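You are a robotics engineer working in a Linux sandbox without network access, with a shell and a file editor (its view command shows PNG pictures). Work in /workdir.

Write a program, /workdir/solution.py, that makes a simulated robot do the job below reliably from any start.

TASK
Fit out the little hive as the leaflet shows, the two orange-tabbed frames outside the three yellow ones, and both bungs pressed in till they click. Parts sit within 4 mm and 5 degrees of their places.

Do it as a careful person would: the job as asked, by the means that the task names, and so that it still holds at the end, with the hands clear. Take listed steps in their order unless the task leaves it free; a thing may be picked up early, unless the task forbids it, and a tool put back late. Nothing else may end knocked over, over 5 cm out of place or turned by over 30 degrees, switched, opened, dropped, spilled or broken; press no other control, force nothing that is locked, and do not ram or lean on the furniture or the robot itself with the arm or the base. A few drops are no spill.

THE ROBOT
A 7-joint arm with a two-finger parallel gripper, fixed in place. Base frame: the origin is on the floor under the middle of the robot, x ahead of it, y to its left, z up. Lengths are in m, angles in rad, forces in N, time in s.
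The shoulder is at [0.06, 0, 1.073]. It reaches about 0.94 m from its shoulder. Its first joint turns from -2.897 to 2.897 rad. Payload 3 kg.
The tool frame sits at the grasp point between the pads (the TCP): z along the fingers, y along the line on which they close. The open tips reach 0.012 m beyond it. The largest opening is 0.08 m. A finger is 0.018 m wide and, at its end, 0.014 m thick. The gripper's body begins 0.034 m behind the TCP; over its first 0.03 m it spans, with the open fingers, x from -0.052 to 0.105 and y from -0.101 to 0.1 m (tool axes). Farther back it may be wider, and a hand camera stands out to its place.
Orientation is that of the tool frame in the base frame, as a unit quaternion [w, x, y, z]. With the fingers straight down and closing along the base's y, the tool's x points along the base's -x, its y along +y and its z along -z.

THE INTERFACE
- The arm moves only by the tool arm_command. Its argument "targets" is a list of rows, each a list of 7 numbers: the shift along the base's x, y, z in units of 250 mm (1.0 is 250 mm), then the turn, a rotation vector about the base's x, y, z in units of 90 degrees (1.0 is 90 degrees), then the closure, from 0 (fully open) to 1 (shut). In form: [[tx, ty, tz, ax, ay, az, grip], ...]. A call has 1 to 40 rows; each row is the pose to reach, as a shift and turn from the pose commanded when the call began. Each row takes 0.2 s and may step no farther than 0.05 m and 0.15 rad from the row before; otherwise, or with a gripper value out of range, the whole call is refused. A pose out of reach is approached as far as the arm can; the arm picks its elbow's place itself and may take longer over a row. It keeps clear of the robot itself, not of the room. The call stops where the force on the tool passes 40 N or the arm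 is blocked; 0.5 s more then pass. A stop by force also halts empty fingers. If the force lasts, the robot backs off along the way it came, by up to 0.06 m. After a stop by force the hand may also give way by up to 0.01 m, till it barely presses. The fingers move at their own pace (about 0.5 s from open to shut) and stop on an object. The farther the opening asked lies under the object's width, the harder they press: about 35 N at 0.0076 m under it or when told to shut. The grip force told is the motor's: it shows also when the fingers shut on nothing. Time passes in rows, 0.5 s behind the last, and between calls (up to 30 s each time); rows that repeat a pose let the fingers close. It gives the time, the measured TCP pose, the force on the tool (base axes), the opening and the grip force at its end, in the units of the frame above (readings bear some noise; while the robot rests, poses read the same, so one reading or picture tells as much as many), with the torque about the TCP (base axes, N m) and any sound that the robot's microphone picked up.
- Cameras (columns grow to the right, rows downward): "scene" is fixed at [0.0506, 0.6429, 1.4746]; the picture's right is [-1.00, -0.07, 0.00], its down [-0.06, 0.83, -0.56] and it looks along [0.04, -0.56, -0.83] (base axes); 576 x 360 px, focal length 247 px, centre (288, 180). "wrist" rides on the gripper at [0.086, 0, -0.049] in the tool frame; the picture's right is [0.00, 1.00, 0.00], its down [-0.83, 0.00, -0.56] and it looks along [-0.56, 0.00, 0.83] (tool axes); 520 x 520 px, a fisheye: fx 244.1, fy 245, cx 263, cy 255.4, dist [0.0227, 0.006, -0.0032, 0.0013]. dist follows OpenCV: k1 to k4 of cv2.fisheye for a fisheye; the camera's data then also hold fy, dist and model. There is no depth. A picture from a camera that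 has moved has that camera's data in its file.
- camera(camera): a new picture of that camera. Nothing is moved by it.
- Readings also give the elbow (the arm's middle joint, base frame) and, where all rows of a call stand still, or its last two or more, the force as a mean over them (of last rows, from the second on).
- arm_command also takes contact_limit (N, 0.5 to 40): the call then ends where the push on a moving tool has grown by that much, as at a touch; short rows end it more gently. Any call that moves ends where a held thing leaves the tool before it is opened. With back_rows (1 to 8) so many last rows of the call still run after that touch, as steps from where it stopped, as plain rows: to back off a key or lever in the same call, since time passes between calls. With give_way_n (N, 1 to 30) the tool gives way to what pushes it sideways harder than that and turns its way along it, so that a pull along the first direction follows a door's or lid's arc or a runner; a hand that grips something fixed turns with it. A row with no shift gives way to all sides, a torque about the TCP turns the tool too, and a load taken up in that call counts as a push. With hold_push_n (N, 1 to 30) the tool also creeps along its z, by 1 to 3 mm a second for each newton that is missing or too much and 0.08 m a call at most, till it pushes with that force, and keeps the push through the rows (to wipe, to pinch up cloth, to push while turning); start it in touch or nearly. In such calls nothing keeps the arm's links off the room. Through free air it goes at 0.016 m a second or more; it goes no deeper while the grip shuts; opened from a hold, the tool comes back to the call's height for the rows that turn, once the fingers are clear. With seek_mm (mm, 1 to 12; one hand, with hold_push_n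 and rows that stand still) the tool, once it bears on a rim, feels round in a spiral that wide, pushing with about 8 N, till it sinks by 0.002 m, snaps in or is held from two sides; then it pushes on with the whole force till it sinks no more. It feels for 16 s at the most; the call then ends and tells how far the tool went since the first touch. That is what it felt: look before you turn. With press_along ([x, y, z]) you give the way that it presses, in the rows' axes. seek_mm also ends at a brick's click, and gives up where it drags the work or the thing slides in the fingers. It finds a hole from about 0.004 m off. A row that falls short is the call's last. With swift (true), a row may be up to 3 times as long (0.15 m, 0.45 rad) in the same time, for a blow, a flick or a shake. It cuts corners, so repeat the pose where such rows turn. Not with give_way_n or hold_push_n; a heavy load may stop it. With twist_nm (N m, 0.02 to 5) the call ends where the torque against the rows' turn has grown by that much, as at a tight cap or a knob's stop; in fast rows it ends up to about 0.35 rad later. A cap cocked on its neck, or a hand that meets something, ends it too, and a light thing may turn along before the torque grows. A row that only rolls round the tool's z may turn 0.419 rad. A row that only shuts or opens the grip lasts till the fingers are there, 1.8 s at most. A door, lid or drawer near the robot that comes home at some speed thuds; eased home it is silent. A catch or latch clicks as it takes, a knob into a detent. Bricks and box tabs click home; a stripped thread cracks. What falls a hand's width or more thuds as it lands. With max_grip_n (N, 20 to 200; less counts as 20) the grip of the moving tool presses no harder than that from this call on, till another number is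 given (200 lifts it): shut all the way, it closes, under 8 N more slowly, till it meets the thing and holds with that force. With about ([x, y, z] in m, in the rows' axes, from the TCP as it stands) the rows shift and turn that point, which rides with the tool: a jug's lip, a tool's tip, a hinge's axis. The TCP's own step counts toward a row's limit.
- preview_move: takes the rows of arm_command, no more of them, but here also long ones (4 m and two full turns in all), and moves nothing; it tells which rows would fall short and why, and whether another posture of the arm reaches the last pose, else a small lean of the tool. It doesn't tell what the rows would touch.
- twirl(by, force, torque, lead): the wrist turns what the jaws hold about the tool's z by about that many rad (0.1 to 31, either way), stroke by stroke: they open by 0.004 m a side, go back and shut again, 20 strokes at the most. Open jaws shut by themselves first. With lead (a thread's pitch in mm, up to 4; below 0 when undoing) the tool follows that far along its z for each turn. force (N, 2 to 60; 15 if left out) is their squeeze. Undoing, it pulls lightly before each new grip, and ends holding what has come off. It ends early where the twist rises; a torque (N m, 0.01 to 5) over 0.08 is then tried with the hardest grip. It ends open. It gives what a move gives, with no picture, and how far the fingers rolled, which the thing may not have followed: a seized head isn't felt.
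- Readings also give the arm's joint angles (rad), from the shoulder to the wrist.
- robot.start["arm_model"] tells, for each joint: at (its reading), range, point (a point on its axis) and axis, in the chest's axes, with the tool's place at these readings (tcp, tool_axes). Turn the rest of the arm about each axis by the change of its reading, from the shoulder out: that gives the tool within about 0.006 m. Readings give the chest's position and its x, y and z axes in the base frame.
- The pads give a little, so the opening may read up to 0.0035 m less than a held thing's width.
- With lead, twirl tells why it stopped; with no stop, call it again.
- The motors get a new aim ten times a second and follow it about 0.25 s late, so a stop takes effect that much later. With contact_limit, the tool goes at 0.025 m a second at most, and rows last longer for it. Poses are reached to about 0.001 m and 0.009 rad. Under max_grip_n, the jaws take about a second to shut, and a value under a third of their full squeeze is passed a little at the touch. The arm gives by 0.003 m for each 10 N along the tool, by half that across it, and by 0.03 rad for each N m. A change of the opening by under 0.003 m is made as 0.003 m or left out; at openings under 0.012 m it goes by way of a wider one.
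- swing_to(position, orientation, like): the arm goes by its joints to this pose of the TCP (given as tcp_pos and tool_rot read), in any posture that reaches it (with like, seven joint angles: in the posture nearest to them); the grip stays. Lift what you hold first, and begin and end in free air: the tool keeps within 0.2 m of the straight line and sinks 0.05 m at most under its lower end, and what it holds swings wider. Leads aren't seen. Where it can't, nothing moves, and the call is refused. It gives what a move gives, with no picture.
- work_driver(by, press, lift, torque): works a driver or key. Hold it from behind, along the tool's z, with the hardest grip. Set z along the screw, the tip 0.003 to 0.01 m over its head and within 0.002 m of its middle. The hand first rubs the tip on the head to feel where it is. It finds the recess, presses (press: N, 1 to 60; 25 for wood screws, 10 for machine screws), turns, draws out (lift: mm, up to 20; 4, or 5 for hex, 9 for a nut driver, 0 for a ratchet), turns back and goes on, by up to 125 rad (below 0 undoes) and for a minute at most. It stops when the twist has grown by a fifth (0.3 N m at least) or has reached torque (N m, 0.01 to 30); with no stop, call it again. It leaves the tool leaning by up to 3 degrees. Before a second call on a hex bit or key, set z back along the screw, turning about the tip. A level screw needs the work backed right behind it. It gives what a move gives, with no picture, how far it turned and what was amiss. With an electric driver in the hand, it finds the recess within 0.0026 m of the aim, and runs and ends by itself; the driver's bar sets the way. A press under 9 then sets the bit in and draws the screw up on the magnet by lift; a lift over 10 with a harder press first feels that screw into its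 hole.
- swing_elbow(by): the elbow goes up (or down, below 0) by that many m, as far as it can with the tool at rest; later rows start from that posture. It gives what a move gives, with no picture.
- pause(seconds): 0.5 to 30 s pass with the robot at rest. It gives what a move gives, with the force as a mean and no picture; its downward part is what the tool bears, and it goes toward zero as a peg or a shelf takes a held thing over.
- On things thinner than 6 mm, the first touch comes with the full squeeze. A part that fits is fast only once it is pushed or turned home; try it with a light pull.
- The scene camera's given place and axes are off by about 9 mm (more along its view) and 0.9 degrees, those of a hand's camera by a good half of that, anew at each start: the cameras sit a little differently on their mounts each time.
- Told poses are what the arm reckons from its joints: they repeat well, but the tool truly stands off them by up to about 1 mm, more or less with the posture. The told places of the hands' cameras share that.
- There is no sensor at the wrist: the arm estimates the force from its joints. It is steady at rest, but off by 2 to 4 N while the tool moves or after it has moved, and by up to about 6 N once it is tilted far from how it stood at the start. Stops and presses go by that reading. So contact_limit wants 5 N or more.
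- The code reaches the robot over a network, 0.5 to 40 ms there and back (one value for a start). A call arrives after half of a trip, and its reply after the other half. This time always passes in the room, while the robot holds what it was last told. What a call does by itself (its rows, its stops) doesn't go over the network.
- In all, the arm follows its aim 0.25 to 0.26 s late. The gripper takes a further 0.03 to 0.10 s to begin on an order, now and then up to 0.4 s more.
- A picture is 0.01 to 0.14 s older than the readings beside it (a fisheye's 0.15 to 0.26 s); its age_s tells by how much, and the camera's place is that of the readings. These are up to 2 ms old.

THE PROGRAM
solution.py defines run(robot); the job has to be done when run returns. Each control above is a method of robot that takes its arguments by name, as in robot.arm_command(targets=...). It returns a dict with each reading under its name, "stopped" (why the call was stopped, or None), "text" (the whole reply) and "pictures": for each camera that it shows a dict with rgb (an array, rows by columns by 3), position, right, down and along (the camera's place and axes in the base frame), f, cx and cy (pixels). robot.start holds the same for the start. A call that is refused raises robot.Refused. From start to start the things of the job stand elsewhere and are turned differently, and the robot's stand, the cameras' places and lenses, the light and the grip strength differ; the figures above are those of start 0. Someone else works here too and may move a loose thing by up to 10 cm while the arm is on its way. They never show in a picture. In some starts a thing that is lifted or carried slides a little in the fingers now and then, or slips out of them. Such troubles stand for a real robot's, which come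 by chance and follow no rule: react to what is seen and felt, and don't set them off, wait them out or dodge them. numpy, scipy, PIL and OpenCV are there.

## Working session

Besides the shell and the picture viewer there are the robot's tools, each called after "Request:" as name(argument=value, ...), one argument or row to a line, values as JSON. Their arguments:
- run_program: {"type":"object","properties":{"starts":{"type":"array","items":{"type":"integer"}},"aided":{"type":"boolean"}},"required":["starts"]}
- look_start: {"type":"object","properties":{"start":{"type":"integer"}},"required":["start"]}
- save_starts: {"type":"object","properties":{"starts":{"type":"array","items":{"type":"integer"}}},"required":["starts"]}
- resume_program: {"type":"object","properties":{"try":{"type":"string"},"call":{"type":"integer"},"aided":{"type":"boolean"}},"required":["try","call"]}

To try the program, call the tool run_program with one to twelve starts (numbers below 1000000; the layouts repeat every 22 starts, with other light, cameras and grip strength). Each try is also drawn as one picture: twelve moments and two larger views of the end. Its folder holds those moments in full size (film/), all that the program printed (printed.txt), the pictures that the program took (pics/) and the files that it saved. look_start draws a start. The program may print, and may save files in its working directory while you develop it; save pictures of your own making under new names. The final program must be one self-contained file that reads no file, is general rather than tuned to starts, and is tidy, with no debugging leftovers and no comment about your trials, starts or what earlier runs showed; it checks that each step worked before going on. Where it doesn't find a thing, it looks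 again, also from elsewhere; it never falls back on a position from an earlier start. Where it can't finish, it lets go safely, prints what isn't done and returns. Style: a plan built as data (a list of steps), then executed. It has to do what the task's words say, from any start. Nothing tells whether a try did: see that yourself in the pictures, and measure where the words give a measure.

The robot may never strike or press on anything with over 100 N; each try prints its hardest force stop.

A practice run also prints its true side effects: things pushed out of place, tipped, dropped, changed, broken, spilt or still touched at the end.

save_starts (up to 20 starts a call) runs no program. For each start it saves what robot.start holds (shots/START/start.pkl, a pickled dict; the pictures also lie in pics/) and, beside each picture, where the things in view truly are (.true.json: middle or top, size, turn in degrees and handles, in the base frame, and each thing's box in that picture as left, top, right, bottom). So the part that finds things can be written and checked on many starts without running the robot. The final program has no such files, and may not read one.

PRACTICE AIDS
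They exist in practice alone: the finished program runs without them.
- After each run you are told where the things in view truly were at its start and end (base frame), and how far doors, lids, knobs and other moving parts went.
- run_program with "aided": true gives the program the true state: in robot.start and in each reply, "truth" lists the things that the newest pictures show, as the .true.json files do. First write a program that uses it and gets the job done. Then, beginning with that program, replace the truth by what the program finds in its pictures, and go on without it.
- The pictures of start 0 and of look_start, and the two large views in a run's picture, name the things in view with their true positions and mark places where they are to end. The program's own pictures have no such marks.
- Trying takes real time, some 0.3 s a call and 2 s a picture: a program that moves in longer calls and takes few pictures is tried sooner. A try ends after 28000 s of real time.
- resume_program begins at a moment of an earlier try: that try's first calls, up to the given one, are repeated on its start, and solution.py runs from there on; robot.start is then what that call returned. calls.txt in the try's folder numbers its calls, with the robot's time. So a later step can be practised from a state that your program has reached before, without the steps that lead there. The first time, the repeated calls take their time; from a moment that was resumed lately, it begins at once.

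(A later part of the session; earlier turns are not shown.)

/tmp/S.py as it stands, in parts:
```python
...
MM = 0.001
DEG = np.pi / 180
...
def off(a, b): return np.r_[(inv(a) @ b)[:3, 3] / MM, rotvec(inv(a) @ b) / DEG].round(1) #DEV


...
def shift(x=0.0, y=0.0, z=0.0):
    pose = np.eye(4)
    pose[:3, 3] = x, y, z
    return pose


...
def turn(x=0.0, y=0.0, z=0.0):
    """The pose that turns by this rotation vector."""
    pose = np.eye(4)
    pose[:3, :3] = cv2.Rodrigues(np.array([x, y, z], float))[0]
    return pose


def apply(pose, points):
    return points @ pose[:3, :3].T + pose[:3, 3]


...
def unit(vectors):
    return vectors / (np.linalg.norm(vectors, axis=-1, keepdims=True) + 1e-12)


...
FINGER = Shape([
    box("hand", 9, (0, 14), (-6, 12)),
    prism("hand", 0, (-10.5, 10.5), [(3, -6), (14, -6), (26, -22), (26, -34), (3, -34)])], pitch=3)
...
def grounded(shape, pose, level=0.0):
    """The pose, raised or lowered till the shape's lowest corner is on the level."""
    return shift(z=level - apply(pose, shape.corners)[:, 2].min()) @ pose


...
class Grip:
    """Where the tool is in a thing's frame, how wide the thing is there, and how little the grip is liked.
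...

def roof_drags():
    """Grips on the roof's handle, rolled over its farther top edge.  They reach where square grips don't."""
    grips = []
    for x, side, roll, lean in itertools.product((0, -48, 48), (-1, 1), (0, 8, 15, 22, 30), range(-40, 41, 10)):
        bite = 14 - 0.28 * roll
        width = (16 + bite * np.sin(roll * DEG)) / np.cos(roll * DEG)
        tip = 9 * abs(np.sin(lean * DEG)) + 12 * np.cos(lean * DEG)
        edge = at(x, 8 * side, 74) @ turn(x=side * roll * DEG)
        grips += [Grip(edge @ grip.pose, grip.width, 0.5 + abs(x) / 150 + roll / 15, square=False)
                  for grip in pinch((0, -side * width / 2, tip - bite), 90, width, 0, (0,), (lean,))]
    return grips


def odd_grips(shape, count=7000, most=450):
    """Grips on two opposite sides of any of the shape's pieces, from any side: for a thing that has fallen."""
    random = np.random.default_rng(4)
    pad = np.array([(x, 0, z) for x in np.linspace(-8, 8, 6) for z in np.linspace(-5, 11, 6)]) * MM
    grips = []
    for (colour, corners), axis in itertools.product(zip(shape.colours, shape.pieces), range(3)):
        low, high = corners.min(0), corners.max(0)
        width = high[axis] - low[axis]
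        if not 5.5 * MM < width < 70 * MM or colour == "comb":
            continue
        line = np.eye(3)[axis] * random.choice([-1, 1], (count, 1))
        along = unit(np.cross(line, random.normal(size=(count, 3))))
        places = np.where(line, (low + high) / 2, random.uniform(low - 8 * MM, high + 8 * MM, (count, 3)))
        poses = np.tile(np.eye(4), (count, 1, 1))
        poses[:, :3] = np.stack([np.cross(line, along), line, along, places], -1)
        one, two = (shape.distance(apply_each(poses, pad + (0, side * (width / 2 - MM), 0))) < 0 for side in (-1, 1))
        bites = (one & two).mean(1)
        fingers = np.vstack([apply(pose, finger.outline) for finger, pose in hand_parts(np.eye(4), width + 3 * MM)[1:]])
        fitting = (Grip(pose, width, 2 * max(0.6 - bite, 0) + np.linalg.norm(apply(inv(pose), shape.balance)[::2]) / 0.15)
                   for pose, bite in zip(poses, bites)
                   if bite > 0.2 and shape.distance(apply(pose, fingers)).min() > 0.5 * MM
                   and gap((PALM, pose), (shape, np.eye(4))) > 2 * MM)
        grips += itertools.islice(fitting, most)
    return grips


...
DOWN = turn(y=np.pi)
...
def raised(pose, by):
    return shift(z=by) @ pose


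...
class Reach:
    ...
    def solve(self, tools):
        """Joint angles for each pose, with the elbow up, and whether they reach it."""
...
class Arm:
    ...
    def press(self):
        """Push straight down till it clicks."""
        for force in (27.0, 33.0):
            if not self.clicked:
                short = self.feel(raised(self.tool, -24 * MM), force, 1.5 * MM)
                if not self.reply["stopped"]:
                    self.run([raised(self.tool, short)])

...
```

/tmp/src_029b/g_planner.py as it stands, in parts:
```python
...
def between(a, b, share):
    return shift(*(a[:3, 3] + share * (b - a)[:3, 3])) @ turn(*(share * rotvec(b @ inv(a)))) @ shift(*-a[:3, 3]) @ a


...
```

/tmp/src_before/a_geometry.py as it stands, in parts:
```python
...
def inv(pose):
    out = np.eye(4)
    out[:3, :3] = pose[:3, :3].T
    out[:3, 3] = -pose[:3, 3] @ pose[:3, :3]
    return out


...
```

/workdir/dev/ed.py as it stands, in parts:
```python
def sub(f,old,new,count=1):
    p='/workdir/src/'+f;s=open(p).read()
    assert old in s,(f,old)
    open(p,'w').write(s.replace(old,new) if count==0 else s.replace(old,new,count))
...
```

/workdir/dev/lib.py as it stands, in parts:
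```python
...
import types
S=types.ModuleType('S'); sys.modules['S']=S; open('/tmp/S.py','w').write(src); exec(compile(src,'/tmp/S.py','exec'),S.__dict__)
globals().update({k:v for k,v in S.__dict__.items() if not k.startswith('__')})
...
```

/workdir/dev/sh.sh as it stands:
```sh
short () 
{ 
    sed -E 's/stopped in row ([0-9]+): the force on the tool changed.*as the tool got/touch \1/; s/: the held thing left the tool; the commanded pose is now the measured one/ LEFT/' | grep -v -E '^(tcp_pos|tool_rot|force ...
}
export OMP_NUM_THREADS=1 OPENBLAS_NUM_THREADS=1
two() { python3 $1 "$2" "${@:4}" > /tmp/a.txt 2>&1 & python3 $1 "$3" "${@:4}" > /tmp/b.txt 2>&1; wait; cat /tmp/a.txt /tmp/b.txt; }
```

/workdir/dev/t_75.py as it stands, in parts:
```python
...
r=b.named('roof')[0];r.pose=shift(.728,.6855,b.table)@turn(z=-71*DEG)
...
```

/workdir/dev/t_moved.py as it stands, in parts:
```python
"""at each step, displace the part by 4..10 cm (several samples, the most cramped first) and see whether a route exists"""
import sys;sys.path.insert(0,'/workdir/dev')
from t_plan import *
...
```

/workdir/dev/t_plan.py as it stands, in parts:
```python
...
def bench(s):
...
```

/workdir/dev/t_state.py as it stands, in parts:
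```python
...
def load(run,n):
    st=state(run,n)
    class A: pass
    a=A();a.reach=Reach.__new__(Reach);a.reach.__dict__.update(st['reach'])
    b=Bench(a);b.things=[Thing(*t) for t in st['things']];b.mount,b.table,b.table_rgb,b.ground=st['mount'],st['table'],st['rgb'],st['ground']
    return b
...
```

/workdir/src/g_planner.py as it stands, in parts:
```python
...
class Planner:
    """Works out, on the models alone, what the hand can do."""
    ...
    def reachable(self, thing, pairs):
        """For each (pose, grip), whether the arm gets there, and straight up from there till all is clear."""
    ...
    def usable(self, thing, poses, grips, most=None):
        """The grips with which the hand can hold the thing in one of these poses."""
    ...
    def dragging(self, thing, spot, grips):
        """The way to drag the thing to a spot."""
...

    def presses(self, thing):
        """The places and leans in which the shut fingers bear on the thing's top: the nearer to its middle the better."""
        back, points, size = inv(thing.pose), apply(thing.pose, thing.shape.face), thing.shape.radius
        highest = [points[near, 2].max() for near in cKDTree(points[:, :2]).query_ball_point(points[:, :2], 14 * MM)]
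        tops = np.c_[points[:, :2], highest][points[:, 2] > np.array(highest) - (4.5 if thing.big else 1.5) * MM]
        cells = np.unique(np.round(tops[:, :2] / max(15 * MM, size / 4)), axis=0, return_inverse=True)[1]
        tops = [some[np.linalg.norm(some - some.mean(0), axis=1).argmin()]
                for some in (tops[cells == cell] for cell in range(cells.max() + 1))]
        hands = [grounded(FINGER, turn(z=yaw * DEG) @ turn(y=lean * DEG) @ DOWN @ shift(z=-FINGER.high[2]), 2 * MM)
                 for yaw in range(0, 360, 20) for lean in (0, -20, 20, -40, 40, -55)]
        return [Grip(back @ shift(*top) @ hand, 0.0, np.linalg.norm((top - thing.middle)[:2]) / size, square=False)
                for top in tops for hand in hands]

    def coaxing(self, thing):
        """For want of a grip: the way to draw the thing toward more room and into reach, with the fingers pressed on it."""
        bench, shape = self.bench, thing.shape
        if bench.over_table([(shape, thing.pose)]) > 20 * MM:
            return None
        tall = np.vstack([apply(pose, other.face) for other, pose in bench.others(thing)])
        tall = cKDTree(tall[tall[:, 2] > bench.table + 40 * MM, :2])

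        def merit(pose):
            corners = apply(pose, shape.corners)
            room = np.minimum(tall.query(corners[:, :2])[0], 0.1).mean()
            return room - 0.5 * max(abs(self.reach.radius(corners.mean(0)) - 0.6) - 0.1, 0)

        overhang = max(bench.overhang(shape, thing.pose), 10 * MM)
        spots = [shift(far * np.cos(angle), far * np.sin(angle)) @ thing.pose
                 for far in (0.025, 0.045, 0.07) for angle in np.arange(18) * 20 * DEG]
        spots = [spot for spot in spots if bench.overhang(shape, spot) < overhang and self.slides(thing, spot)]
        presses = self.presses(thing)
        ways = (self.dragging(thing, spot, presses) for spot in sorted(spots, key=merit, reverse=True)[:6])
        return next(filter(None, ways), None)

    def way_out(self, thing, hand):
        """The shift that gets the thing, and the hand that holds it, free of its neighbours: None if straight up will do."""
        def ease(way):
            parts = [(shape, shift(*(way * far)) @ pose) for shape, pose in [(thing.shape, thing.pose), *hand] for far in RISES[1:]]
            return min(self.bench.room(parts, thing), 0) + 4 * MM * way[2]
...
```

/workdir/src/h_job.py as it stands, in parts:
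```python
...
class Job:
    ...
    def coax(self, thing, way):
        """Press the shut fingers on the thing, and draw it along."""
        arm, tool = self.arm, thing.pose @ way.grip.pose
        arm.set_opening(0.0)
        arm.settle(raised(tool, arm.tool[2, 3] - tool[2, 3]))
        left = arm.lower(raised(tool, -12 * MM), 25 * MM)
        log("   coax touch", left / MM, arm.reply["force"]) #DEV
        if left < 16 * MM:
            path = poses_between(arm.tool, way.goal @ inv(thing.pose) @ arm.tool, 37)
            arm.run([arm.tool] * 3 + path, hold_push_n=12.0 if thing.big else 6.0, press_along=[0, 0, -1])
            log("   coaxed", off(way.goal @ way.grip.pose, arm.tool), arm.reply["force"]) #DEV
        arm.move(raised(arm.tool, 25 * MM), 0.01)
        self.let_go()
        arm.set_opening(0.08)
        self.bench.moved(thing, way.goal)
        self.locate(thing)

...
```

```bash
cd /workdir; source dev/sh.sh; cat > /tmp/e.py <<'E'
import sys;sys.path.insert(0,'/workdir/dev')
from ed import *
between('g_planner.py','    def presses(self','    def coaxing(self','''    def presses(self, thing):
        """The places and leans in which the shut fingers bear on the thing's top, each with the top's normal there."""
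        shape, back, points = thing.shape, inv(thing.pose), apply(thing.pose, thing.shape.face)
        highest = np.array([points[near, 2].max() for near in cKDTree(points[:, :2]).query_ball_point(points[:, :2], 14 * MM)])
        normals = shape.normal @ back[:3, :3]
        on_top = (points[:, 2] > highest - (4.5 if thing.big else 1.5) * MM) & (normals[:, 2] > 0.3)
        tops, normals = np.c_[points[:, :2], highest][on_top], normals[on_top]
        cells = np.unique(np.round(tops[:, :2] / max(15 * MM, shape.radius / 4)), axis=0, return_inverse=True)[1]
        picked = cKDTree(tops).query([tops[cells == cell].mean(0) for cell in set(cells)])[1]
        hands = [grounded(FINGER, turn(z=yaw * DEG) @ turn(y=lean * DEG) @ DOWN @ shift(z=-FINGER.high[2]), 2 * MM)
                 for yaw in range(0, 360, 20) for lean in (0, -20, 20, -40, 40, -55)]
        presses = [(Grip(back @ shift(*top) @ hand, 0.0, np.linalg.norm((top - thing.middle)[:2]) / shape.radius, False), normal)
                   for top, normal in zip(tops[picked], normals[picked]) for hand in hands]
        return list(itertools.compress(presses, self.reachable(thing, [(thing.pose, grip) for grip, _ in presses])))

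''')
sub('g_planner.py','''        presses = self.presses(thing)
        ways = (self.dragging(thing, spot, presses) for spot in sorted(spots, key=merit, reverse=True)[:6])
        return next(filter(None, ways), None)
''','''        presses = self.presses(thing)
        for spot in sorted(spots, key=merit, reverse=True)[:16]:
            along = unit((spot - thing.pose)[:3, 3])
            way = self.dragging(thing, spot, [grip for grip, normal in presses if normal @ along < 0.06])
            if way:
                return way
        return None
''')
sub('g_planner.py','''reach, with the fingers pressed on it."""''','''reach, with the fingers pressed on it.

        They never draw down a slope of its top, since they would slide off.
        """''')
E
python3 /tmp/e.py; python3 dev/t_75.py; cat > /tmp/t.py <<'E'
import sys;sys.path.insert(0,'/workdir/dev')
from t_moved import *
import inspect
b=bench(9);b.things=[t for t in b.things if t.name in('roof',)];r=b.things[0];P=Planner(b)
src=open('/tmp/S.py').read();f=src[src.index('def roof_drags'):src.index('def odd_grips')]
for name,g in (('now',f),('roll38',f.replace('22, 30)','22, 30, 38)')),('lean50',f.replace('-40, 41','-50, 51')),('both',f.replace('22, 30)','22, 30, 38)').replace('-40, 41','-50, 51')),('x54',f.replace('22, 30)','22, 30, 38)').replace('-40, 41','-50, 51').replace('48, 48','54, 54'))):
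    exec(g,S.__dict__);G=S.roof_drags();o=[]
    for ang in (90,75,60,45,20):
        for R in np.arange(1.0,0.8,-0.005):
            r.pose=shift(.06+R*.8,R*.6,b.table)@turn(z=np.arctan2(.6,.8)+ang*DEG)
            if P.usable(r,[r.pose],G,1): break
        o.append(round(R,3))
    print(name,o)
E
python3 /tmp/t.py
```

```text
[ 0.01215537 -0.06893654  0.        ] [ 0.0046068  -0.08783955  0.05357772] 39.99999999999999
('COAX(1s)[40>40odd 70] COAX(1s)[20>20odd 45] COAX(1s)[55>55odd 70] [15>15 88] 0>0', True)
now [np.float64(0.885), np.float64(0.9), np.float64(0.92), np.float64(0.935), np.float64(0.95)]
roll38 [np.float64(0.885), np.float64(0.9), np.float64(0.92), np.float64(0.935), np.float64(0.95)]
lean50 [np.float64(0.885), np.float64(0.9), np.float64(0.92), np.float64(0.935), np.float64(0.95)]
both [np.float64(0.885), np.float64(0.9), np.float64(0.92), np.float64(0.935), np.float64(0.95)]
x54 [np.float64(0.885), np.float64(0.9), np.float64(0.925), np.float64(0.94), np.float64(0.955)]
```

```bash
cd /workdir; source dev/sh.sh; cat > /tmp/t.py <<'E'
import sys;sys.path.insert(0,'/workdir/dev')
from t_moved import *
b=bench(9);b.things=[t for t in b.things if t.name in('roof',)];r=b.things[0];P=Planner(b)
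for lean in (20,30,40,45,50,55,60):
    o=[]
    for z in (0.76,0.795,0.815):
        Rs=np.arange(1.0,0.8,-0.002)
        T=[shift(.06+R,0,z)@turn(y=-lean*DEG)@DOWN@shift(z=-.012) for R in Rs]
        ok=b.arm.reach.solve(T)[1];ok2=b.arm.reach.solve([raised(t,.15) for t in T])[1];o.append((Rs[ok.argmax()].round(3).item(),Rs[ok2.argmax()].round(3).item()))
    print(lean,o)
print(b.arm.reach.low,b.arm.reach.high,pickle.load(open('shots/9/start.pkl','rb'))['arm_model']['range'])
E
python3 /tmp/t.py
```

```text
20 [(0.858, 0.872), (0.864, 0.87), (0.868, 0.868)]
30 [(0.88, 0.9), (0.888, 0.9), (0.892, 0.9)]
40 [(0.894, 0.92), (0.902, 0.922), (0.908, 0.922)]
45 [(0.896, 0.928), (0.908, 0.93), (0.912, 0.932)]
50 [(0.898, 0.934), (0.908, 0.936), (0.914, 0.938)]
55 [(0.896, 0.936), (0.908, 0.94), (0.914, 0.942)]
60 [(0.892, 0.936), (0.904, 0.942), (0.912, 0.944)]
[-2.74234 -1.60788 -2.74234  0.68    -2.74234 -0.45596 -3.52774] [2.74234 1.60788 2.74234 2.91687 2.74234 3.00414 1.95694] [[-2.86234, 2.86234], [-1.72788, 1.72788], [-2.86234, 2.86234], [0.10472, 3.03687], [-2.86234, 2.86234], [-0.57596, 3.12414], [-3.64774, 2.07694]]
```

```bash
cd /workdir; source dev/sh.sh; cat > /tmp/e.py <<'E'
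import sys;sys.path.insert(0,'/workdir/dev')
from ed import *
sub('g_planner.py','normal @ along < 0.06','normal @ along < 0.15')
sub('g_planner.py','''They never draw down a slope of its top, since they would slide off.''','''They draw from ahead of its middle, and never straight down a slope, where they would slide off.''')
sub('g_planner.py','''            way = self.dragging(thing, spot, [grip for grip, normal in presses if normal @ along < 0.15])
''','''            grips = [replace(grip, cost=grip.cost - 1.5 * (top - thing.middle) @ along / shape.radius * thing.big)
                     for grip, top, normal in presses if normal @ along < 0.15]
            way = self.dragging(thing, spot, grips)
''')
sub('g_planner.py','''        presses = [(Grip(back @ shift(*top) @ hand, 0.0, np.linalg.norm((top - thing.middle)[:2]) / shape.radius, False), normal)
                   for top, normal in zip(tops[picked], normals[picked]) for hand in hands]
        return list(itertools.compress(presses, self.reachable(thing, [(thing.pose, grip) for grip, _ in presses])))
''','''        presses = [(Grip(back @ shift(*top) @ hand, 0.0, np.linalg.norm((top - thing.middle)[:2]) / shape.radius, False),
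                    top, normal) for top, normal in zip(tops[picked], normals[picked]) for hand in hands]
        return list(itertools.compress(presses, self.reachable(thing, [(thing.pose, press[0]) for press in presses])))
''')
sub('h_job.py','12.0 if thing.big','18.0 if thing.big')
E
python3 /tmp/e.py; python3 dev/t_75.py;  python3 dev/resume.py 035_start75 12
```

```text
[-0.01215537 -0.06893654  0.        ] [ 0.0322097  -0.07118154  0.05835476] 39.99999999999999
('COAX(1s)[40>40odd 70] HIVE 9mm 0deg [30>30 121] 0>0', True)
2282 lines
035_start75 305
```

Request:
resume_program(
  try="035_start75",
  call=363,
)

```text
start 75: the program ran to its end; ended at 1990 s after 548 calls; force stops 0; side effects: none; picture: runs/037_start75/film.png
truly, at the start (base frame, m): hive box middle [0.716, 0.305, 0.805], turned 80.0 degrees; full comb frame middle [0.705, -0.024, 0.797], turned -90.0 degrees; wax sheet frame middle [0.705, 0.09, 0.797], turned -90.0 degrees; wax sheet frame middle [0.705, 0.014, 0.797], turned -90.0 degrees; wax sheet frame middle [0.705, -0.1, 0.797], turned -90.0 degrees; full comb frame middle [0.705, -0.062, 0.797], turned -90.0 degrees; queen excluder grid middle [0.705, 0.052, 0.794], turned -90.0 degrees; green feeder middle [0.528, 0.02, 0.766], turned -93.0 degrees; cork float middle [0.561, -0.092, 0.763], turned -165.0 degrees; entrance gate middle [0.51, 0.361, 0.752], turned -47.0 degrees; crown board middle [0.503, 0.571, 0.754], turned -86.0 degrees; hive roof middle [0.708, 0.617, 0.777], turned -78.0 degrees; red bung middle [0.565, 0.191, 0.751], turned -31.0 degrees; red bung middle [0.51, 0.118, 0.751], turned -80.0 degrees
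truly, at the end (base frame, m): hive box middle [0.716, 0.306, 0.805], turned 80.0 degrees; crown board middle [0.7, 0.31, 0.876], turned -100.0 degrees; hive roof middle [0.746, 0.679, 0.777], turned -70.0 degrees; red bung middle [0.712, 0.379, 0.874], turned -31.0 degrees; red bung middle [0.687, 0.241, 0.874], turned 1.0 degrees; hive leaflet middle [0.962, 0.581, 0.873], turned -84.0 degrees
Stopped: no success in 14 attempts.
Not done: roof on top.
```

```bash
cd /workdir; grep -v -E "in hand|search|confirm|lengthw" runs/037_start75/log.txt | sed 's/stopped in row.*as the tool got/touch/' | cut -c1-170
```

```text
== roof on top 757.3
  way roof False True 35.53 35.53 21.71 37.71 [580.0, 580.0, 739.74] 0.0 True
   seen roof 0.71 0.91 [728.49, 685.45, 776.74] 0.0
   seen roof 0.73 0.91 [728.7, 685.61, 776.74] 0.0
  way roof False True 40.0 40.0 0.0 16.0 [716.54, 616.67, 739.74] 0.0 False
   stop: touch [] [-0.8, -3.2, 2.1] [0.28, 0.14, 0.28]
   coax touch 3.65 [-0.8, -3.2, 2.1]
   coaxed [-24.4, -11.6, 35.1, 1.1, 1.5, 0.1] [4.2, 14.7, 17.9]
   seen roof 0.72 0.93 [732.93, 684.96, 776.74] 0.0
   seen roof 0.74 0.95 [733.08, 685.05, 776.74] 0.0
  way roof False True 55.0 55.0 0.0 16.0 [720.92, 616.11, 739.74] 0.0 False
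   stop: touch [] [0.5, -3.6, 1.9] [0.0, 0.14, 0.19]
   coax touch 3.75 [0.5, -3.6, 1.9]
   coaxed [10.1, 8.2, 4.7, -0.3, 1.9, 1.1] [3.3, 7.0, 18.1]
   seen roof 0.74 0.94 [732.5, 683.55, 776.74] 0.0
   seen roof 0.72 0.95 [731.69, 683.31, 776.74] 0.0
  way roof False True 40.0 40.0 0.0 16.0 [719.54, 614.37, 739.74] 0.0 False
   coax touch 3.83 [-1.1, -3.9, 6.1]
   coaxed [-24.4, -9.3, 35.9, 1.1, 1.3, 0.1] [4.1, 12.7, 18.1]
   seen roof 0.71 0.93 [735.4, 682.07, 776.74] 0.0
   seen roof 0.74 0.94 [735.85, 682.07, 776.74] 0.0
  way roof False True 55.0 55.0 0.0 16.0 [723.7, 613.13, 739.74] 0.0 False
   coax touch 3.55 [1.3, -3.6, 5.8]
   coaxed [10.1, 7.4, 4.5, -0.1, 1.9, 1.3] [2.8, 6.1, 18.4]
   seen roof 0.75 0.94 [735.59, 682.03, 776.74] 0.0
   seen roof 0.72 0.94 [735.16, 682.09, 776.74] 0.0
  way roof False True 40.0 40.0 0.0 16.0 [723.01, 613.15, 739.74] 0.0 False
   stop: touch [] [-0.2, -3.6, 2.3] [0.28, 0.1, 0.16]
   coax touch 4.03 [-0.2, -3.6, 2.3]
   coaxed [-24.6, -8.3, 35.9, 0.7, 1.2, 0.2] [6.7, 12.6, 17.4]
   seen roof 0.72 0.94 [737.91, 680.43, 776.74] 0.0
   seen roof 0.74 0.96 [738.26, 680.57, 776.74] 0.0
  way roof False True 55.0 55.0 0.0 16.0 [726.1, 611.63, 739.74] 0.0 False
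   coax touch 3.75 [0.9, -4.8, 6.2]
   coaxed [9.8, 8.9, 4.3, -0.5, 1.8, 1.5] [2.3, 6.7, 18.7]
   seen roof 0.74 0.94 [738.07, 680.24, 776.74] 0.0
   seen roof 0.72 0.95 [737.42, 680.16, 776.74] 0.0
  way roof False True 40.0 40.0 0.0 16.0 [725.26, 611.22, 739.74] 0.0 False
   stop: touch [] [-0.2, -1.9, 2.7] [0.16, 0.31, 0.19]
   coax touch 3.55 [-0.2, -1.9, 2.7]
   coaxed [-24.4, -10.3, 33.9, 1.1, 1.2, -0.1] [3.2, 13.1, 17.9]
   seen roof 0.72 0.94 [740.14, 680.39, 776.74] 0.0
   seen roof 0.74 0.94 [740.56, 680.52, 776.74] 0.0
  way roof False True 40.0 40.0 0.0 16.0 [728.4, 611.58, 739.74] 0.0 False
   coax touch 3.65 [-2.4, -4.3, 5.5]
   coaxed [-23.8, -11.1, 34.1, 1.4, 1.4, -0.1] [4.5, 16.1, 18.3]
   seen roof 0.72 0.92 [742.97, 679.64, 776.74] 0.0
   seen roof 0.73 0.95 [743.43, 679.73, 776.74] 0.0
  way roof False True 55.0 55.0 0.0 16.0 [731.28, 610.79, 739.74] 0.0 False
   stop: touch [] [0.7, -3.0, 0.3] [0.35, 0.09, 0.02]
   coax touch 5.37 [0.7, -3.0, 0.3]
   coaxed [8.8, 9.1, 4.2, -0.1, 2.3, 1.6] [3.9, 7.2, 18.7]
   seen roof 0.74 0.95 [743.31, 679.63, 776.74] 0.0
   seen roof 0.72 0.94 [742.98, 679.54, 776.74] 0.0
  way roof False True 55.0 55.0 0.0 16.0 [730.82, 610.6, 739.74] 0.0 False
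   stop: touch [] [0.0, -4.7, -0.2] [0.43, -0.02, 0.21]
   coax touch 5.57 [0.0, -4.7, -0.2]
   coaxed [8.4, 7.0, 3.1, -0.2, 1.7, 1.3] [3.4, 6.1, 17.5]
   seen roof 0.74 0.95 [743.28, 679.67, 776.74] 0.0
   seen roof 0.72 0.95 [742.64, 679.69, 776.74] 0.0
  way roof False True 55.0 55.0 0.0 16.0 [730.49, 610.75, 739.74] 0.0 False
   stop: touch [] [1.4, -4.0, 3.4] [0.25, 0.47, 0.39]
   coax touch 5.87 [1.4, -4.0, 3.4]
   coaxed [8.5, 6.4, 2.7, 0.1, 1.5, 1.2] [1.3, 5.0, 17.8]
   seen roof 0.74 0.96 [743.48, 679.76, 776.74] 0.0
   seen roof 0.72 0.95 [742.7, 679.62, 776.74] 0.0
  way roof False True 55.0 55.0 0.0 16.0 [730.55, 610.68, 739.74] 0.0 False
   stop: touch [] [0.9, -4.8, 0.9] [0.22, 0.2, 0.25]
   coax touch 5.47 [0.9, -4.8, 0.9]
   coaxed [8.7, 8.0, 3.0, -0.3, 1.8, 1.2] [1.8, 7.2, 18.9]
   seen roof 0.73 0.95 [743.35, 679.68, 776.74] 0.0
   seen roof 0.72 0.95 [742.96, 679.77, 776.74] 0.0
  way roof False True 55.0 55.0 0.0 16.0 [730.81, 610.83, 739.74] 0.0 False
   stop: touch [] [0.0, -3.0, 1.0] [0.24, 0.15, 0.16]
   coax touch 5.57 [0.0, -3.0, 1.0]
   coaxed [9.2, 7.9, 3.5, 0.1, 2.1, 1.3] [5.0, 6.7, 18.9]
   seen roof 0.73 0.95 [743.39, 679.71, 776.74] 0.0
```

```bash
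cd /workdir; wc -l src/*.py; diff -r /tmp/src_035 src | head -150
```

```text
   223 src/a_geometry.py
   225 src/b_models.py
   269 src/c_vision.py
   293 src/d_search.py
   176 src/e_arm.py
   357 src/f_bench.py
   305 src/g_planner.py
   351 src/h_job.py
    62 src/i_plan.py
  2261 total
diff -r /tmp/src_035/f_bench.py src/f_bench.py
74,76c74,76
<     def on_ground(self, shape, pose, overhang=0.0):
<         """Whether the shape stands within the part of the bench that bears things."""
<         return (apply(pose, shape.corners)[:, :2] @ self.ground[:, :2].T + self.ground[:, 2]).max() < overhang
---
>     def overhang(self, shape, pose):
>         """How far the shape stands out over the part of the bench that is known to bear things."""
>         return (apply(pose, shape.corners)[:, :2] @ self.ground[:, :2].T + self.ground[:, 2]).max()
diff -r /tmp/src_035/g_planner.py src/g_planner.py
205c205
<             if bench.on_ground(thing.shape, spot, 10 * MM) and clearance([(thing.shape, spot)], others) > 10 * MM:
---
>             if bench.overhang(thing.shape, spot) < 10 * MM and clearance([(thing.shape, spot)], others) > 10 * MM:
212,217c212,219
<         """The places and leans in which the shut fingers bear on the thing's top: the nearer to its middle the better."""
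<         shape, back = thing.shape, inv(thing.pose)
<         points = apply(thing.pose, shape.face)
<         highest = [points[near, 2].max() for near in cKDTree(points[:, :2]).query_ball_point(points[:, :2], 12 * MM)]
<         tops = points[points[:, 2] > np.array(highest) - 1.5 * MM]
<         tops = tops[np.unique(np.round(tops[:, :2] / (15 * MM)), axis=0, return_index=True)[1]]
---
>         """The places and leans in which the shut fingers bear on the thing's top, each with the top's normal there."""
>         shape, back, points = thing.shape, inv(thing.pose), apply(thing.pose, thing.shape.face)
>         highest = np.array([points[near, 2].max() for near in cKDTree(points[:, :2]).query_ball_point(points[:, :2], 14 * MM)])
>         normals = shape.normal @ back[:3, :3]
>         on_top = (points[:, 2] > highest - (4.5 if thing.big else 1.5) * MM) & (normals[:, 2] > 0.3)
>         tops, normals = np.c_[points[:, :2], highest][on_top], normals[on_top]
>         cells = np.unique(np.round(tops[:, :2] / max(15 * MM, shape.radius / 4)), axis=0, return_inverse=True)[1]
>         picked = cKDTree(tops).query([tops[cells == cell].mean(0) for cell in set(cells)])[1]
219,221c221,224
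<                  for yaw in range(0, 360, 20) for lean in (0, -20, 20, -40, 40)]
<         return [Grip(back @ shift(*top) @ hand, 0.0, np.linalg.norm((top - thing.middle)[:2]) / 0.04, square=False)
<                 for top in tops for hand in hands]
---
>                  for yaw in range(0, 360, 20) for lean in (0, -20, 20, -40, 40, -55)]
>         presses = [(Grip(back @ shift(*top) @ hand, 0.0, np.linalg.norm((top - thing.middle)[:2]) / shape.radius, False),
>                     top, normal) for top, normal in zip(tops[picked], normals[picked]) for hand in hands]
>         return list(itertools.compress(presses, self.reachable(thing, [(thing.pose, press[0]) for press in presses])))
224,226c227,232
<         """The way to draw a small thing toward more room with the fingers pressed on it, for want of a grip."""
<         bench = self.bench
<         if thing.big or bench.over_table([(thing.shape, thing.pose)]) > 20 * MM:
---
>         """For want of a grip: the way to draw the thing toward more room and into reach, with the fingers pressed on it.
> 
>         They draw from ahead of its middle, and never straight down a slope, where they would slide off.
>         """
>         bench, shape = self.bench, thing.shape
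>         if bench.over_table([(shape, thing.pose)]) > 20 * MM:
228c234
<         tall = np.vstack([apply(pose, shape.face) for shape, pose in bench.others(thing)])
---
>         tall = np.vstack([apply(pose, other.face) for other, pose in bench.others(thing)])
232c238
<             corners = apply(pose, thing.shape.corners)
---
>             corners = apply(pose, shape.corners)
235a242
>         overhang = max(bench.overhang(shape, thing.pose), 10 * MM)
238c245
<         spots = [spot for spot in spots if bench.on_ground(thing.shape, spot, 10 * MM) and self.slides(thing, spot)]
---
>         spots = [spot for spot in spots if bench.overhang(shape, spot) < overhang and self.slides(thing, spot)]
240,241c247,254
<         ways = (self.dragging(thing, spot, presses) for spot in sorted(spots, key=merit, reverse=True)[:6])
<         return next(filter(None, ways), None)
---
>         for spot in sorted(spots, key=merit, reverse=True)[:16]:
>             along = unit((spot - thing.pose)[:3, 3])
>             grips = [replace(grip, cost=grip.cost - 1.5 * (top - thing.middle) @ along / shape.radius * thing.big)
>                      for grip, top, normal in presses if normal @ along < 0.15]
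>             way = self.dragging(thing, spot, grips)
>             if way:
>                 return way
>         return None
diff -r /tmp/src_035/h_job.py src/h_job.py
224c224
<             arm.run([arm.tool] * 3 + path, hold_push_n=6.0, press_along=[0, 0, -1])
---
>             arm.run([arm.tool] * 3 + path, hold_push_n=18.0 if thing.big else 6.0, press_along=[0, 0, -1])
```

```bash
cd /workdir; cat src/g_planner.py
```

```text
# ---------------------------------------------------------------- choosing grips and spots

STEEPEST = 62 * DEG
WRIST_RADIUS = 85 * MM
RISES = np.array([0, 7, 16, 30, 50, 80, 120]) * MM
MARGINS = np.array([8, 5, 3, 1.8, 1]) * MM


@dataclass
class Way:
    """How a thing gets to a goal: the grip, the opening to take it with, and its pose when it is let go.

    rest: its pose after that, if it isn't put in its seat.  drag: it stays on the table.
    """
    grip: Grip
    opening: float
    goal: np.ndarray
    cost: float
    rest: np.ndarray = None
    drag: bool = False

    @property
    def final(self):
        return self.rest is None


def lean_of(tool):
    return np.arccos(np.clip(-tool[2, 2], -1, 1))


class Planner:
    """Works out, on the models alone, what the hand can do."""

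    def __init__(self, bench, failures=()):
        self.bench, self.reach = bench, bench.arm.reach
        self.failures = list(failures)

    def possible(self, pose, grips):
        """The grips on a thing in that pose that come from above and keep the hand off the table."""
        rows = pose[2] @ np.array([grip.pose for grip in grips]).reshape(-1, 4, 4)
        ups = np.c_[rows[:, 0], -np.abs(rows[:, 1]), rows[:, 2]]
        fingers = (ups @ FINGER.corners.T).min(1) + ups[:, 1] * [grip.width / 2 + 3 * MM for grip in grips]
        lowest = rows[:, 3] + np.minimum(fingers, (rows[:, :3] @ PALM.corners.T).min(1))
        return list(itertools.compress(grips, (ups[:, 2] < -np.cos(STEEPEST)) & (lowest > self.bench.table + 0.8 * MM)))

    def reachable(self, thing, pairs):
        """For each (pose, grip), whether the arm gets there, and straight up from there till all is clear."""
        level = self.bench.level(thing)
        tools = [raised(pose @ grip.pose, rise) for pose, grip in pairs
                 for rise in (0, max(level - apply(pose, thing.shape.corners)[:, 2].min(), 50 * MM))]
        if not tools:
            return []
        joints, reached = self.reach.solve(tools)
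        wrists = self.reach.wrists(joints)
        for shape, pose in self.bench.others(thing):
            reached &= shape.distance(apply(inv(pose), wrists)) > WRIST_RADIUS
        return (reached & (wrists[:, 2] > self.bench.table + WRIST_RADIUS)).reshape(-1, 2).all(1)

    def opening(self, thing, pose, grip, margins=MARGINS):
        """The widest opening with which the hand gets straight down to the grip; None too if it has failed twice there."""
        path = [raised(pose @ grip.pose, rise) for rise in RISES]
        if sum(np.less(apart(path[0], failure), (8 * MM, 12 * DEG)).all() for failure in self.failures) > 1:
            return None
        own = [(thing.shape, pose)]
        if any(self.bench.room([(PALM, tool)], thing) < 2 * MM or clearance([(PALM, tool)], own) < MM for tool in path):
            return None
        for margin in margins:
            opening = min(grip.width + 2 * margin, 0.08)
            fingers = [finger for tool in path for finger in hand_parts(tool, opening)[1:]]
            if self.bench.room(fingers, thing) > margin / 3 - 0.9 * MM and clearance(fingers, own) > -0.1 * MM:
                return opening
        return None

    def best(self, thing, start, goals, grips, spare=0.25, most_spin=7.0):
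        """The best way from the start to one of the goals, each given as (pose, cost); None if there is none."""
        grips = self.possible(start, grips)
        grips = list(itertools.compress(grips, self.reachable(thing, [(start, grip) for grip in grips])))
        options = sorted(((grip.cost + cost + lean_of(start @ grip.pose) ** 2 + 3 * lean_of(goal @ grip.pose) ** 2, goal, grip)
                          for goal, cost in goals for grip in self.possible(goal, grips)), key=lambda option: option[0])
        best, openings = None, {}
        for first in range(0, len(options), 60):
            batch = options[first:first + 60]
            for cost, goal, grip in itertools.compress(batch, self.reachable(thing, [option[1:] for option in batch])):
                if best and best.cost < cost + spare:
                    return best
                if grip not in openings:
                    openings[grip] = self.opening(thing, start, grip)
                if openings[grip] and self.opening(thing, goal, grip, MARGINS[-1:]):
                    spin = np.ptp(self.reach.solve([start @ grip.pose, goal @ grip.pose])[0][:, 6])
                    cramped = max(0.0, 8 * MM - self.bench.room([(PALM, start @ grip.pose)], thing))
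                    cost += 0.03 * spin + 0.04 * (2 * MARGINS[0] + grip.width - openings[grip] + 2 * cramped) / MM
                    if spin < most_spin and (not best or cost < best.cost):
                        best = Way(grip, openings[grip], goal, cost)
        return best

    def usable(self, thing, poses, grips, most=None):
        """The grips with which the hand can hold the thing in one of these poses."""
        pairs = [(pose, grip) for pose in poses for grip in self.possible(pose, grips)]
        found = []
        for pose, grip in itertools.compress(pairs, self.reachable(thing, pairs)):
            if grip not in found and self.opening(thing, pose, grip, MARGINS[-1:]):
                found.append(grip)
                if len(found) == most:
                    break
        return found

    def seats(self, step, base):
        """The poses in which the step's part may be let go, each with a cost."""
        return [(raised(base @ step.seat @ turn(x=step.slant) @ twin, fall), fall / 0.02)
                for twin in KINDS[step.part].twins for fall in np.arange(step.fall, -MM, -2.5 * MM)]

    def upright(self, step, grips):
        """The grips with which the step's part can be put in without the hand leaning too far."""
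        return [grip for grip in grips if grip.square and lean_of(step.seat @ grip.pose) < step.lean]

    def next_move(self, thing, step):
        """The way to the thing's seat, or else to a spot from which it can be taken anew.

        Only if the usual grips won't do, any grip is tried, with all that the step allows at need.
        """
        return (self.first_move(thing, step, thing.kind.grips, 1)
                or self.first_move(thing, replace(step, **step.at_need), thing.kind.all_grips, 3))

    def first_move(self, thing, step, grips, most):
        """The first move of a plan that sets the thing down as seldom as it can, and `most` times at the most."""
        seats = self.seats(step, self.bench.named(step.base)[0].pose)
        way = self.best(thing, thing.pose, seats, self.upright(step, grips))
        if way:
            return way
        now = self.usable(thing, [thing.pose], grips)
        then = self.usable(thing, [seat for seat, _ in seats], self.upright(step, grips), 250)
        for _ in range(most if now else 0):
            landings = [(raised(rest, self.bench.table), raised(tilted, self.bench.table), cost)
                        for rest, tilted, cost in thing.kind.landings]
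            landings = [landing for landing in landings if self.possible(landing[0], then)]
            way = self.halfway(thing, landings, now, then)
            if way:
                return way
            then = list({grip: None for _, tilted, _ in landings for grip in self.possible(tilted, grips)
                         if grip.square and grip not in now})
        return None

    def halfway(self, thing, landings, now, then):
        """The way to a free spot where the thing is put with one of the first grips and taken with one of the second."""
        options = []
        for rest, tilted, cost in landings:
            put, take = (self.likeliest(pose, self.possible(pose, grips)) for pose, grips in ((tilted, now), (rest, then)))
            if put:
                hardship = sum(grip.cost + lean_of(pose @ grip.pose) ** 2 for pose, grip in ((tilted, put[0]), (rest, take[0])))
                options.append((cost + hardship, cost, rest, tilted, put, take))
        for _, extra, rest, tilted, put, take in sorted(options, key=lambda option: option[0])[:5]:
            ways = []
            for cost, spot in self.spots(thing, rest, 2500 if thing.big else 400):
                free = [grip for grip in take if self.bench.room([(PALM, spot @ grip.pose)], thing) > 8 * MM]
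                onward = free and self.best(thing, spot, [(spot, 0)], free)
                way = onward and self.to_spot(thing, spot @ inv(rest) @ tilted, put)
                if way:
                    ways.append(replace(way, rest=spot, cost=way.cost + extra + cost + onward.cost))
                    if len(ways) == 8:
                        break
            if ways:
                return min(ways, key=lambda way: way.cost)
        return None

    def likeliest(self, pose, grips):
        return sorted(grips, key=lambda grip: grip.cost + lean_of(pose @ grip.pose) ** 2)[:16]

    def slides(self, thing, spot):
        """Whether nothing is in the thing's path along the table to that spot."""
        whole = self.bench.whole(thing)
        least = min(self.bench.room([(thing.shape, thing.pose)], *whole) - MM, 4 * MM)
        return self.bench.room([(thing.shape, pose) for pose in poses_between(thing.pose, spot, 9)], *whole) > least

    def dragging(self, thing, spot, grips):
        """The way to drag the thing to a spot."""
        whole = self.bench.whole(thing)
        planner = self.supposing({part: raised(part.pose, -1) for part in whole if part is not thing})
        way = planner.best(thing, thing.pose, [(spot, 0)], grips, most_spin=2.8) if self.slides(thing, spot) else None
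        if way and self.bench.room([(PALM, pose @ way.grip.pose) for pose in poses_between(thing.pose, spot, 9)],
                                   *whole) > 2 * MM:
            return replace(way, rest=spot, drag=True)
        return None

    def to_spot(self, thing, spot, grips):
        """The way to a spot on the table.  Big things that stand on it are dragged."""
        if thing.big and abs(apply(thing.pose - spot, thing.shape.corners)[:, 2]).max() < 6 * MM:
            return self.dragging(thing, spot, grips)
        return self.best(thing, thing.pose, [(spot, 0)], [grip for grip in grips if grip.square])

    def spots(self, thing, rest, most=2500):
        """Poses in this rest with room around them, each with a cost: the freest and nearest first."""
        bench, big = self.bench, thing.big
        others = bench.others(*bench.whole(thing))
        grid = np.stack(np.meshgrid(*[np.arange(low, high, 0.02) for low, high in WORK_AREA.T], [0.0]), -1).reshape(-1, 3)
        grid = grid[self.reach.radius(grid) > 0.42]
        taken = cKDTree(np.vstack([apply(pose, shape.face)[::3, :2] for shape, pose in others]))
        free, way = taken.query(grid[:, :2])[0], np.linalg.norm((grid - thing.middle)[:, :2], axis=1)
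        far = np.maximum(self.reach.radius(grid) - 0.7, 0)
        costs = 5 * way + 3 * far if big else way + 3 * far - 6 * np.minimum(free, 0.15)
        yaws = np.array([0, 15, -15, 30, -30, 50, -50, 70, -70, 90, -90] if big else range(-180, 180, 30)) * DEG
        order = [(cost + abs(yaw) * (0.6 if big else 0.03), k, yaw)
                 for k, cost in enumerate(costs) if free[k] > 0.045 and (way[k] < 0.25 or not big) for yaw in yaws]
        for cost, k, yaw in sorted(order):
            spot = shift(*grid[k]) @ turn(z=heading(thing.pose) + yaw) @ rest
            if bench.overhang(thing.shape, spot) < 10 * MM and clearance([(thing.shape, spot)], others) > 10 * MM:
                yield cost, spot
                most -= 1
                if not most:
                    return

    def presses(self, thing):
        """The places and leans in which the shut fingers bear on the thing's top, each with the top's normal there."""
        shape, back, points = thing.shape, inv(thing.pose), apply(thing.pose, thing.shape.face)
        highest = np.array([points[near, 2].max() for near in cKDTree(points[:, :2]).query_ball_point(points[:, :2], 14 * MM)])
        normals = shape.normal @ back[:3, :3]
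        on_top = (points[:, 2] > highest - (4.5 if thing.big else 1.5) * MM) & (normals[:, 2] > 0.3)
        tops, normals = np.c_[points[:, :2], highest][on_top], normals[on_top]
        cells = np.unique(np.round(tops[:, :2] / max(15 * MM, shape.radius / 4)), axis=0, return_inverse=True)[1]
        picked = cKDTree(tops).query([tops[cells == cell].mean(0) for cell in set(cells)])[1]
        hands = [grounded(FINGER, turn(z=yaw * DEG) @ turn(y=lean * DEG) @ DOWN @ shift(z=-FINGER.high[2]), 2 * MM)
                 for yaw in range(0, 360, 20) for lean in (0, -20, 20, -40, 40, -55)]
        presses = [(Grip(back @ shift(*top) @ hand, 0.0, np.linalg.norm((top - thing.middle)[:2]) / shape.radius, False),
                    top, normal) for top, normal in zip(tops[picked], normals[picked]) for hand in hands]
        return list(itertools.compress(presses, self.reachable(thing, [(thing.pose, press[0]) for press in presses])))

    def coaxing(self, thing):
        """For want of a grip: the way to draw the thing toward more room and into reach, with the fingers pressed on it.

        They draw from ahead of its middle, and never straight down a slope, where they would slide off.
        """
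        bench, shape = self.bench, thing.shape
        if bench.over_table([(shape, thing.pose)]) > 20 * MM:
            return None
        tall = np.vstack([apply(pose, other.face) for other, pose in bench.others(thing)])
        tall = cKDTree(tall[tall[:, 2] > bench.table + 40 * MM, :2])

        def merit(pose):
            corners = apply(pose, shape.corners)
            room = np.minimum(tall.query(corners[:, :2])[0], 0.1).mean()
            return room - 0.5 * max(abs(self.reach.radius(corners.mean(0)) - 0.6) - 0.1, 0)

        overhang = max(bench.overhang(shape, thing.pose), 10 * MM)
        spots = [shift(far * np.cos(angle), far * np.sin(angle)) @ thing.pose
                 for far in (0.025, 0.045, 0.07) for angle in np.arange(18) * 20 * DEG]
        spots = [spot for spot in spots if bench.overhang(shape, spot) < overhang and self.slides(thing, spot)]
        presses = self.presses(thing)
        for spot in sorted(spots, key=merit, reverse=True)[:16]:
            along = unit((spot - thing.pose)[:3, 3])
            grips = [replace(grip, cost=grip.cost - 1.5 * (top - thing.middle) @ along / shape.radius * thing.big)
                     for grip, top, normal in presses if normal @ along < 0.15]
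            way = self.dragging(thing, spot, grips)
            if way:
                return way
        return None

    def way_out(self, thing, hand):
        """The shift that gets the thing, and the hand that holds it, free of its neighbours: None if straight up will do."""
        def ease(way):
            parts = [(shape, shift(*(way * far)) @ pose) for shape, pose in [(thing.shape, thing.pose), *hand] for far in RISES[1:]]
            return min(self.bench.room(parts, thing), 0) + 4 * MM * way[2]
        axes = [axis * np.sign(axis[2]) for axis in thing.pose[:3, :3].T if 0.5 < abs(axis[2]) < 0.99]
        best = max(axes, key=ease, default=None)
        return shift(*(best * 70 * MM)) if axes and ease(best) > ease(np.array([0, 0, 1.0])) else None

    def supposing(self, poses):
        """A planner for the bench with some things at other poses."""
        bench = copy.copy(self.bench)
        bench.things = [Thing(thing.name, poses[thing]) if thing in poses else thing for thing in bench.things]
        return Planner(bench, self.failures)

    def hinders(self, hive, step, todo):
        """Whether the hive, at that pose, has the step's seat out of reach or is in the way of taking its part."""
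        bench = self.bench
        poses = {thing: hive @ inv(bench.hive.pose) @ thing.pose for thing in bench.whole(bench.hive)}
        for earlier in todo[:todo.index(step) + 1]:
            thing = next((thing for thing in bench.named(earlier.part) if thing not in poses), None)
            base = next((poses[base] for base in bench.named(earlier.base) if base in poses), None)
            if thing is None or base is None:
                return False
            if earlier is not step:
                poses[thing] = base @ earlier.seat
        planner, grips = self.supposing(poses), thing.kind.grips
        sources = [thing.pose] + [raised(rest, bench.table) for rest in thing.kind.stowed or thing.kind.rests[:2]]
        brought = [grip for pose in sources for grip in self.possible(pose, self.upright(step, grips))]
        if not planner.usable(thing, [seat for seat, _ in self.seats(step, base)], list(dict.fromkeys(brought)), 1):
            return True
        without = self.supposing({key: raised(pose, -1) for key, pose in poses.items()})
        return not planner.usable(thing, [thing.pose], grips, 1) and bool(without.usable(thing, [thing.pose], grips, 1))

    def hive_move(self, urgent, todo):
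        """If the hive hinders an urgent step, the least drag that cures it: best for all steps still to do."""
        hive = self.bench.hive
        hindered = [step for step in urgent if self.hinders(hive.pose, step, todo)]
        if not hindered:
            return None
        ways, covered = [], any(board.fitted for board in self.bench.named("crown board"))
        for _, spot in self.spots(hive, raised(hive.kind.rests[0], self.bench.table)):
            way = self.dragging(hive, spot, KNOB_GRIPS if covered else hive.kind.grips)
            if way and not any(self.hinders(spot, step, todo) for step in dict.fromkeys(hindered + urgent)):
                ways.append((sum(self.hinders(spot, step, todo) for step in todo), way))
                if ways[-1][0] == 0 or len(ways) == 12:
                    break
        return min(ways, key=lambda pair: pair[0], default=(0, None))[1]
```

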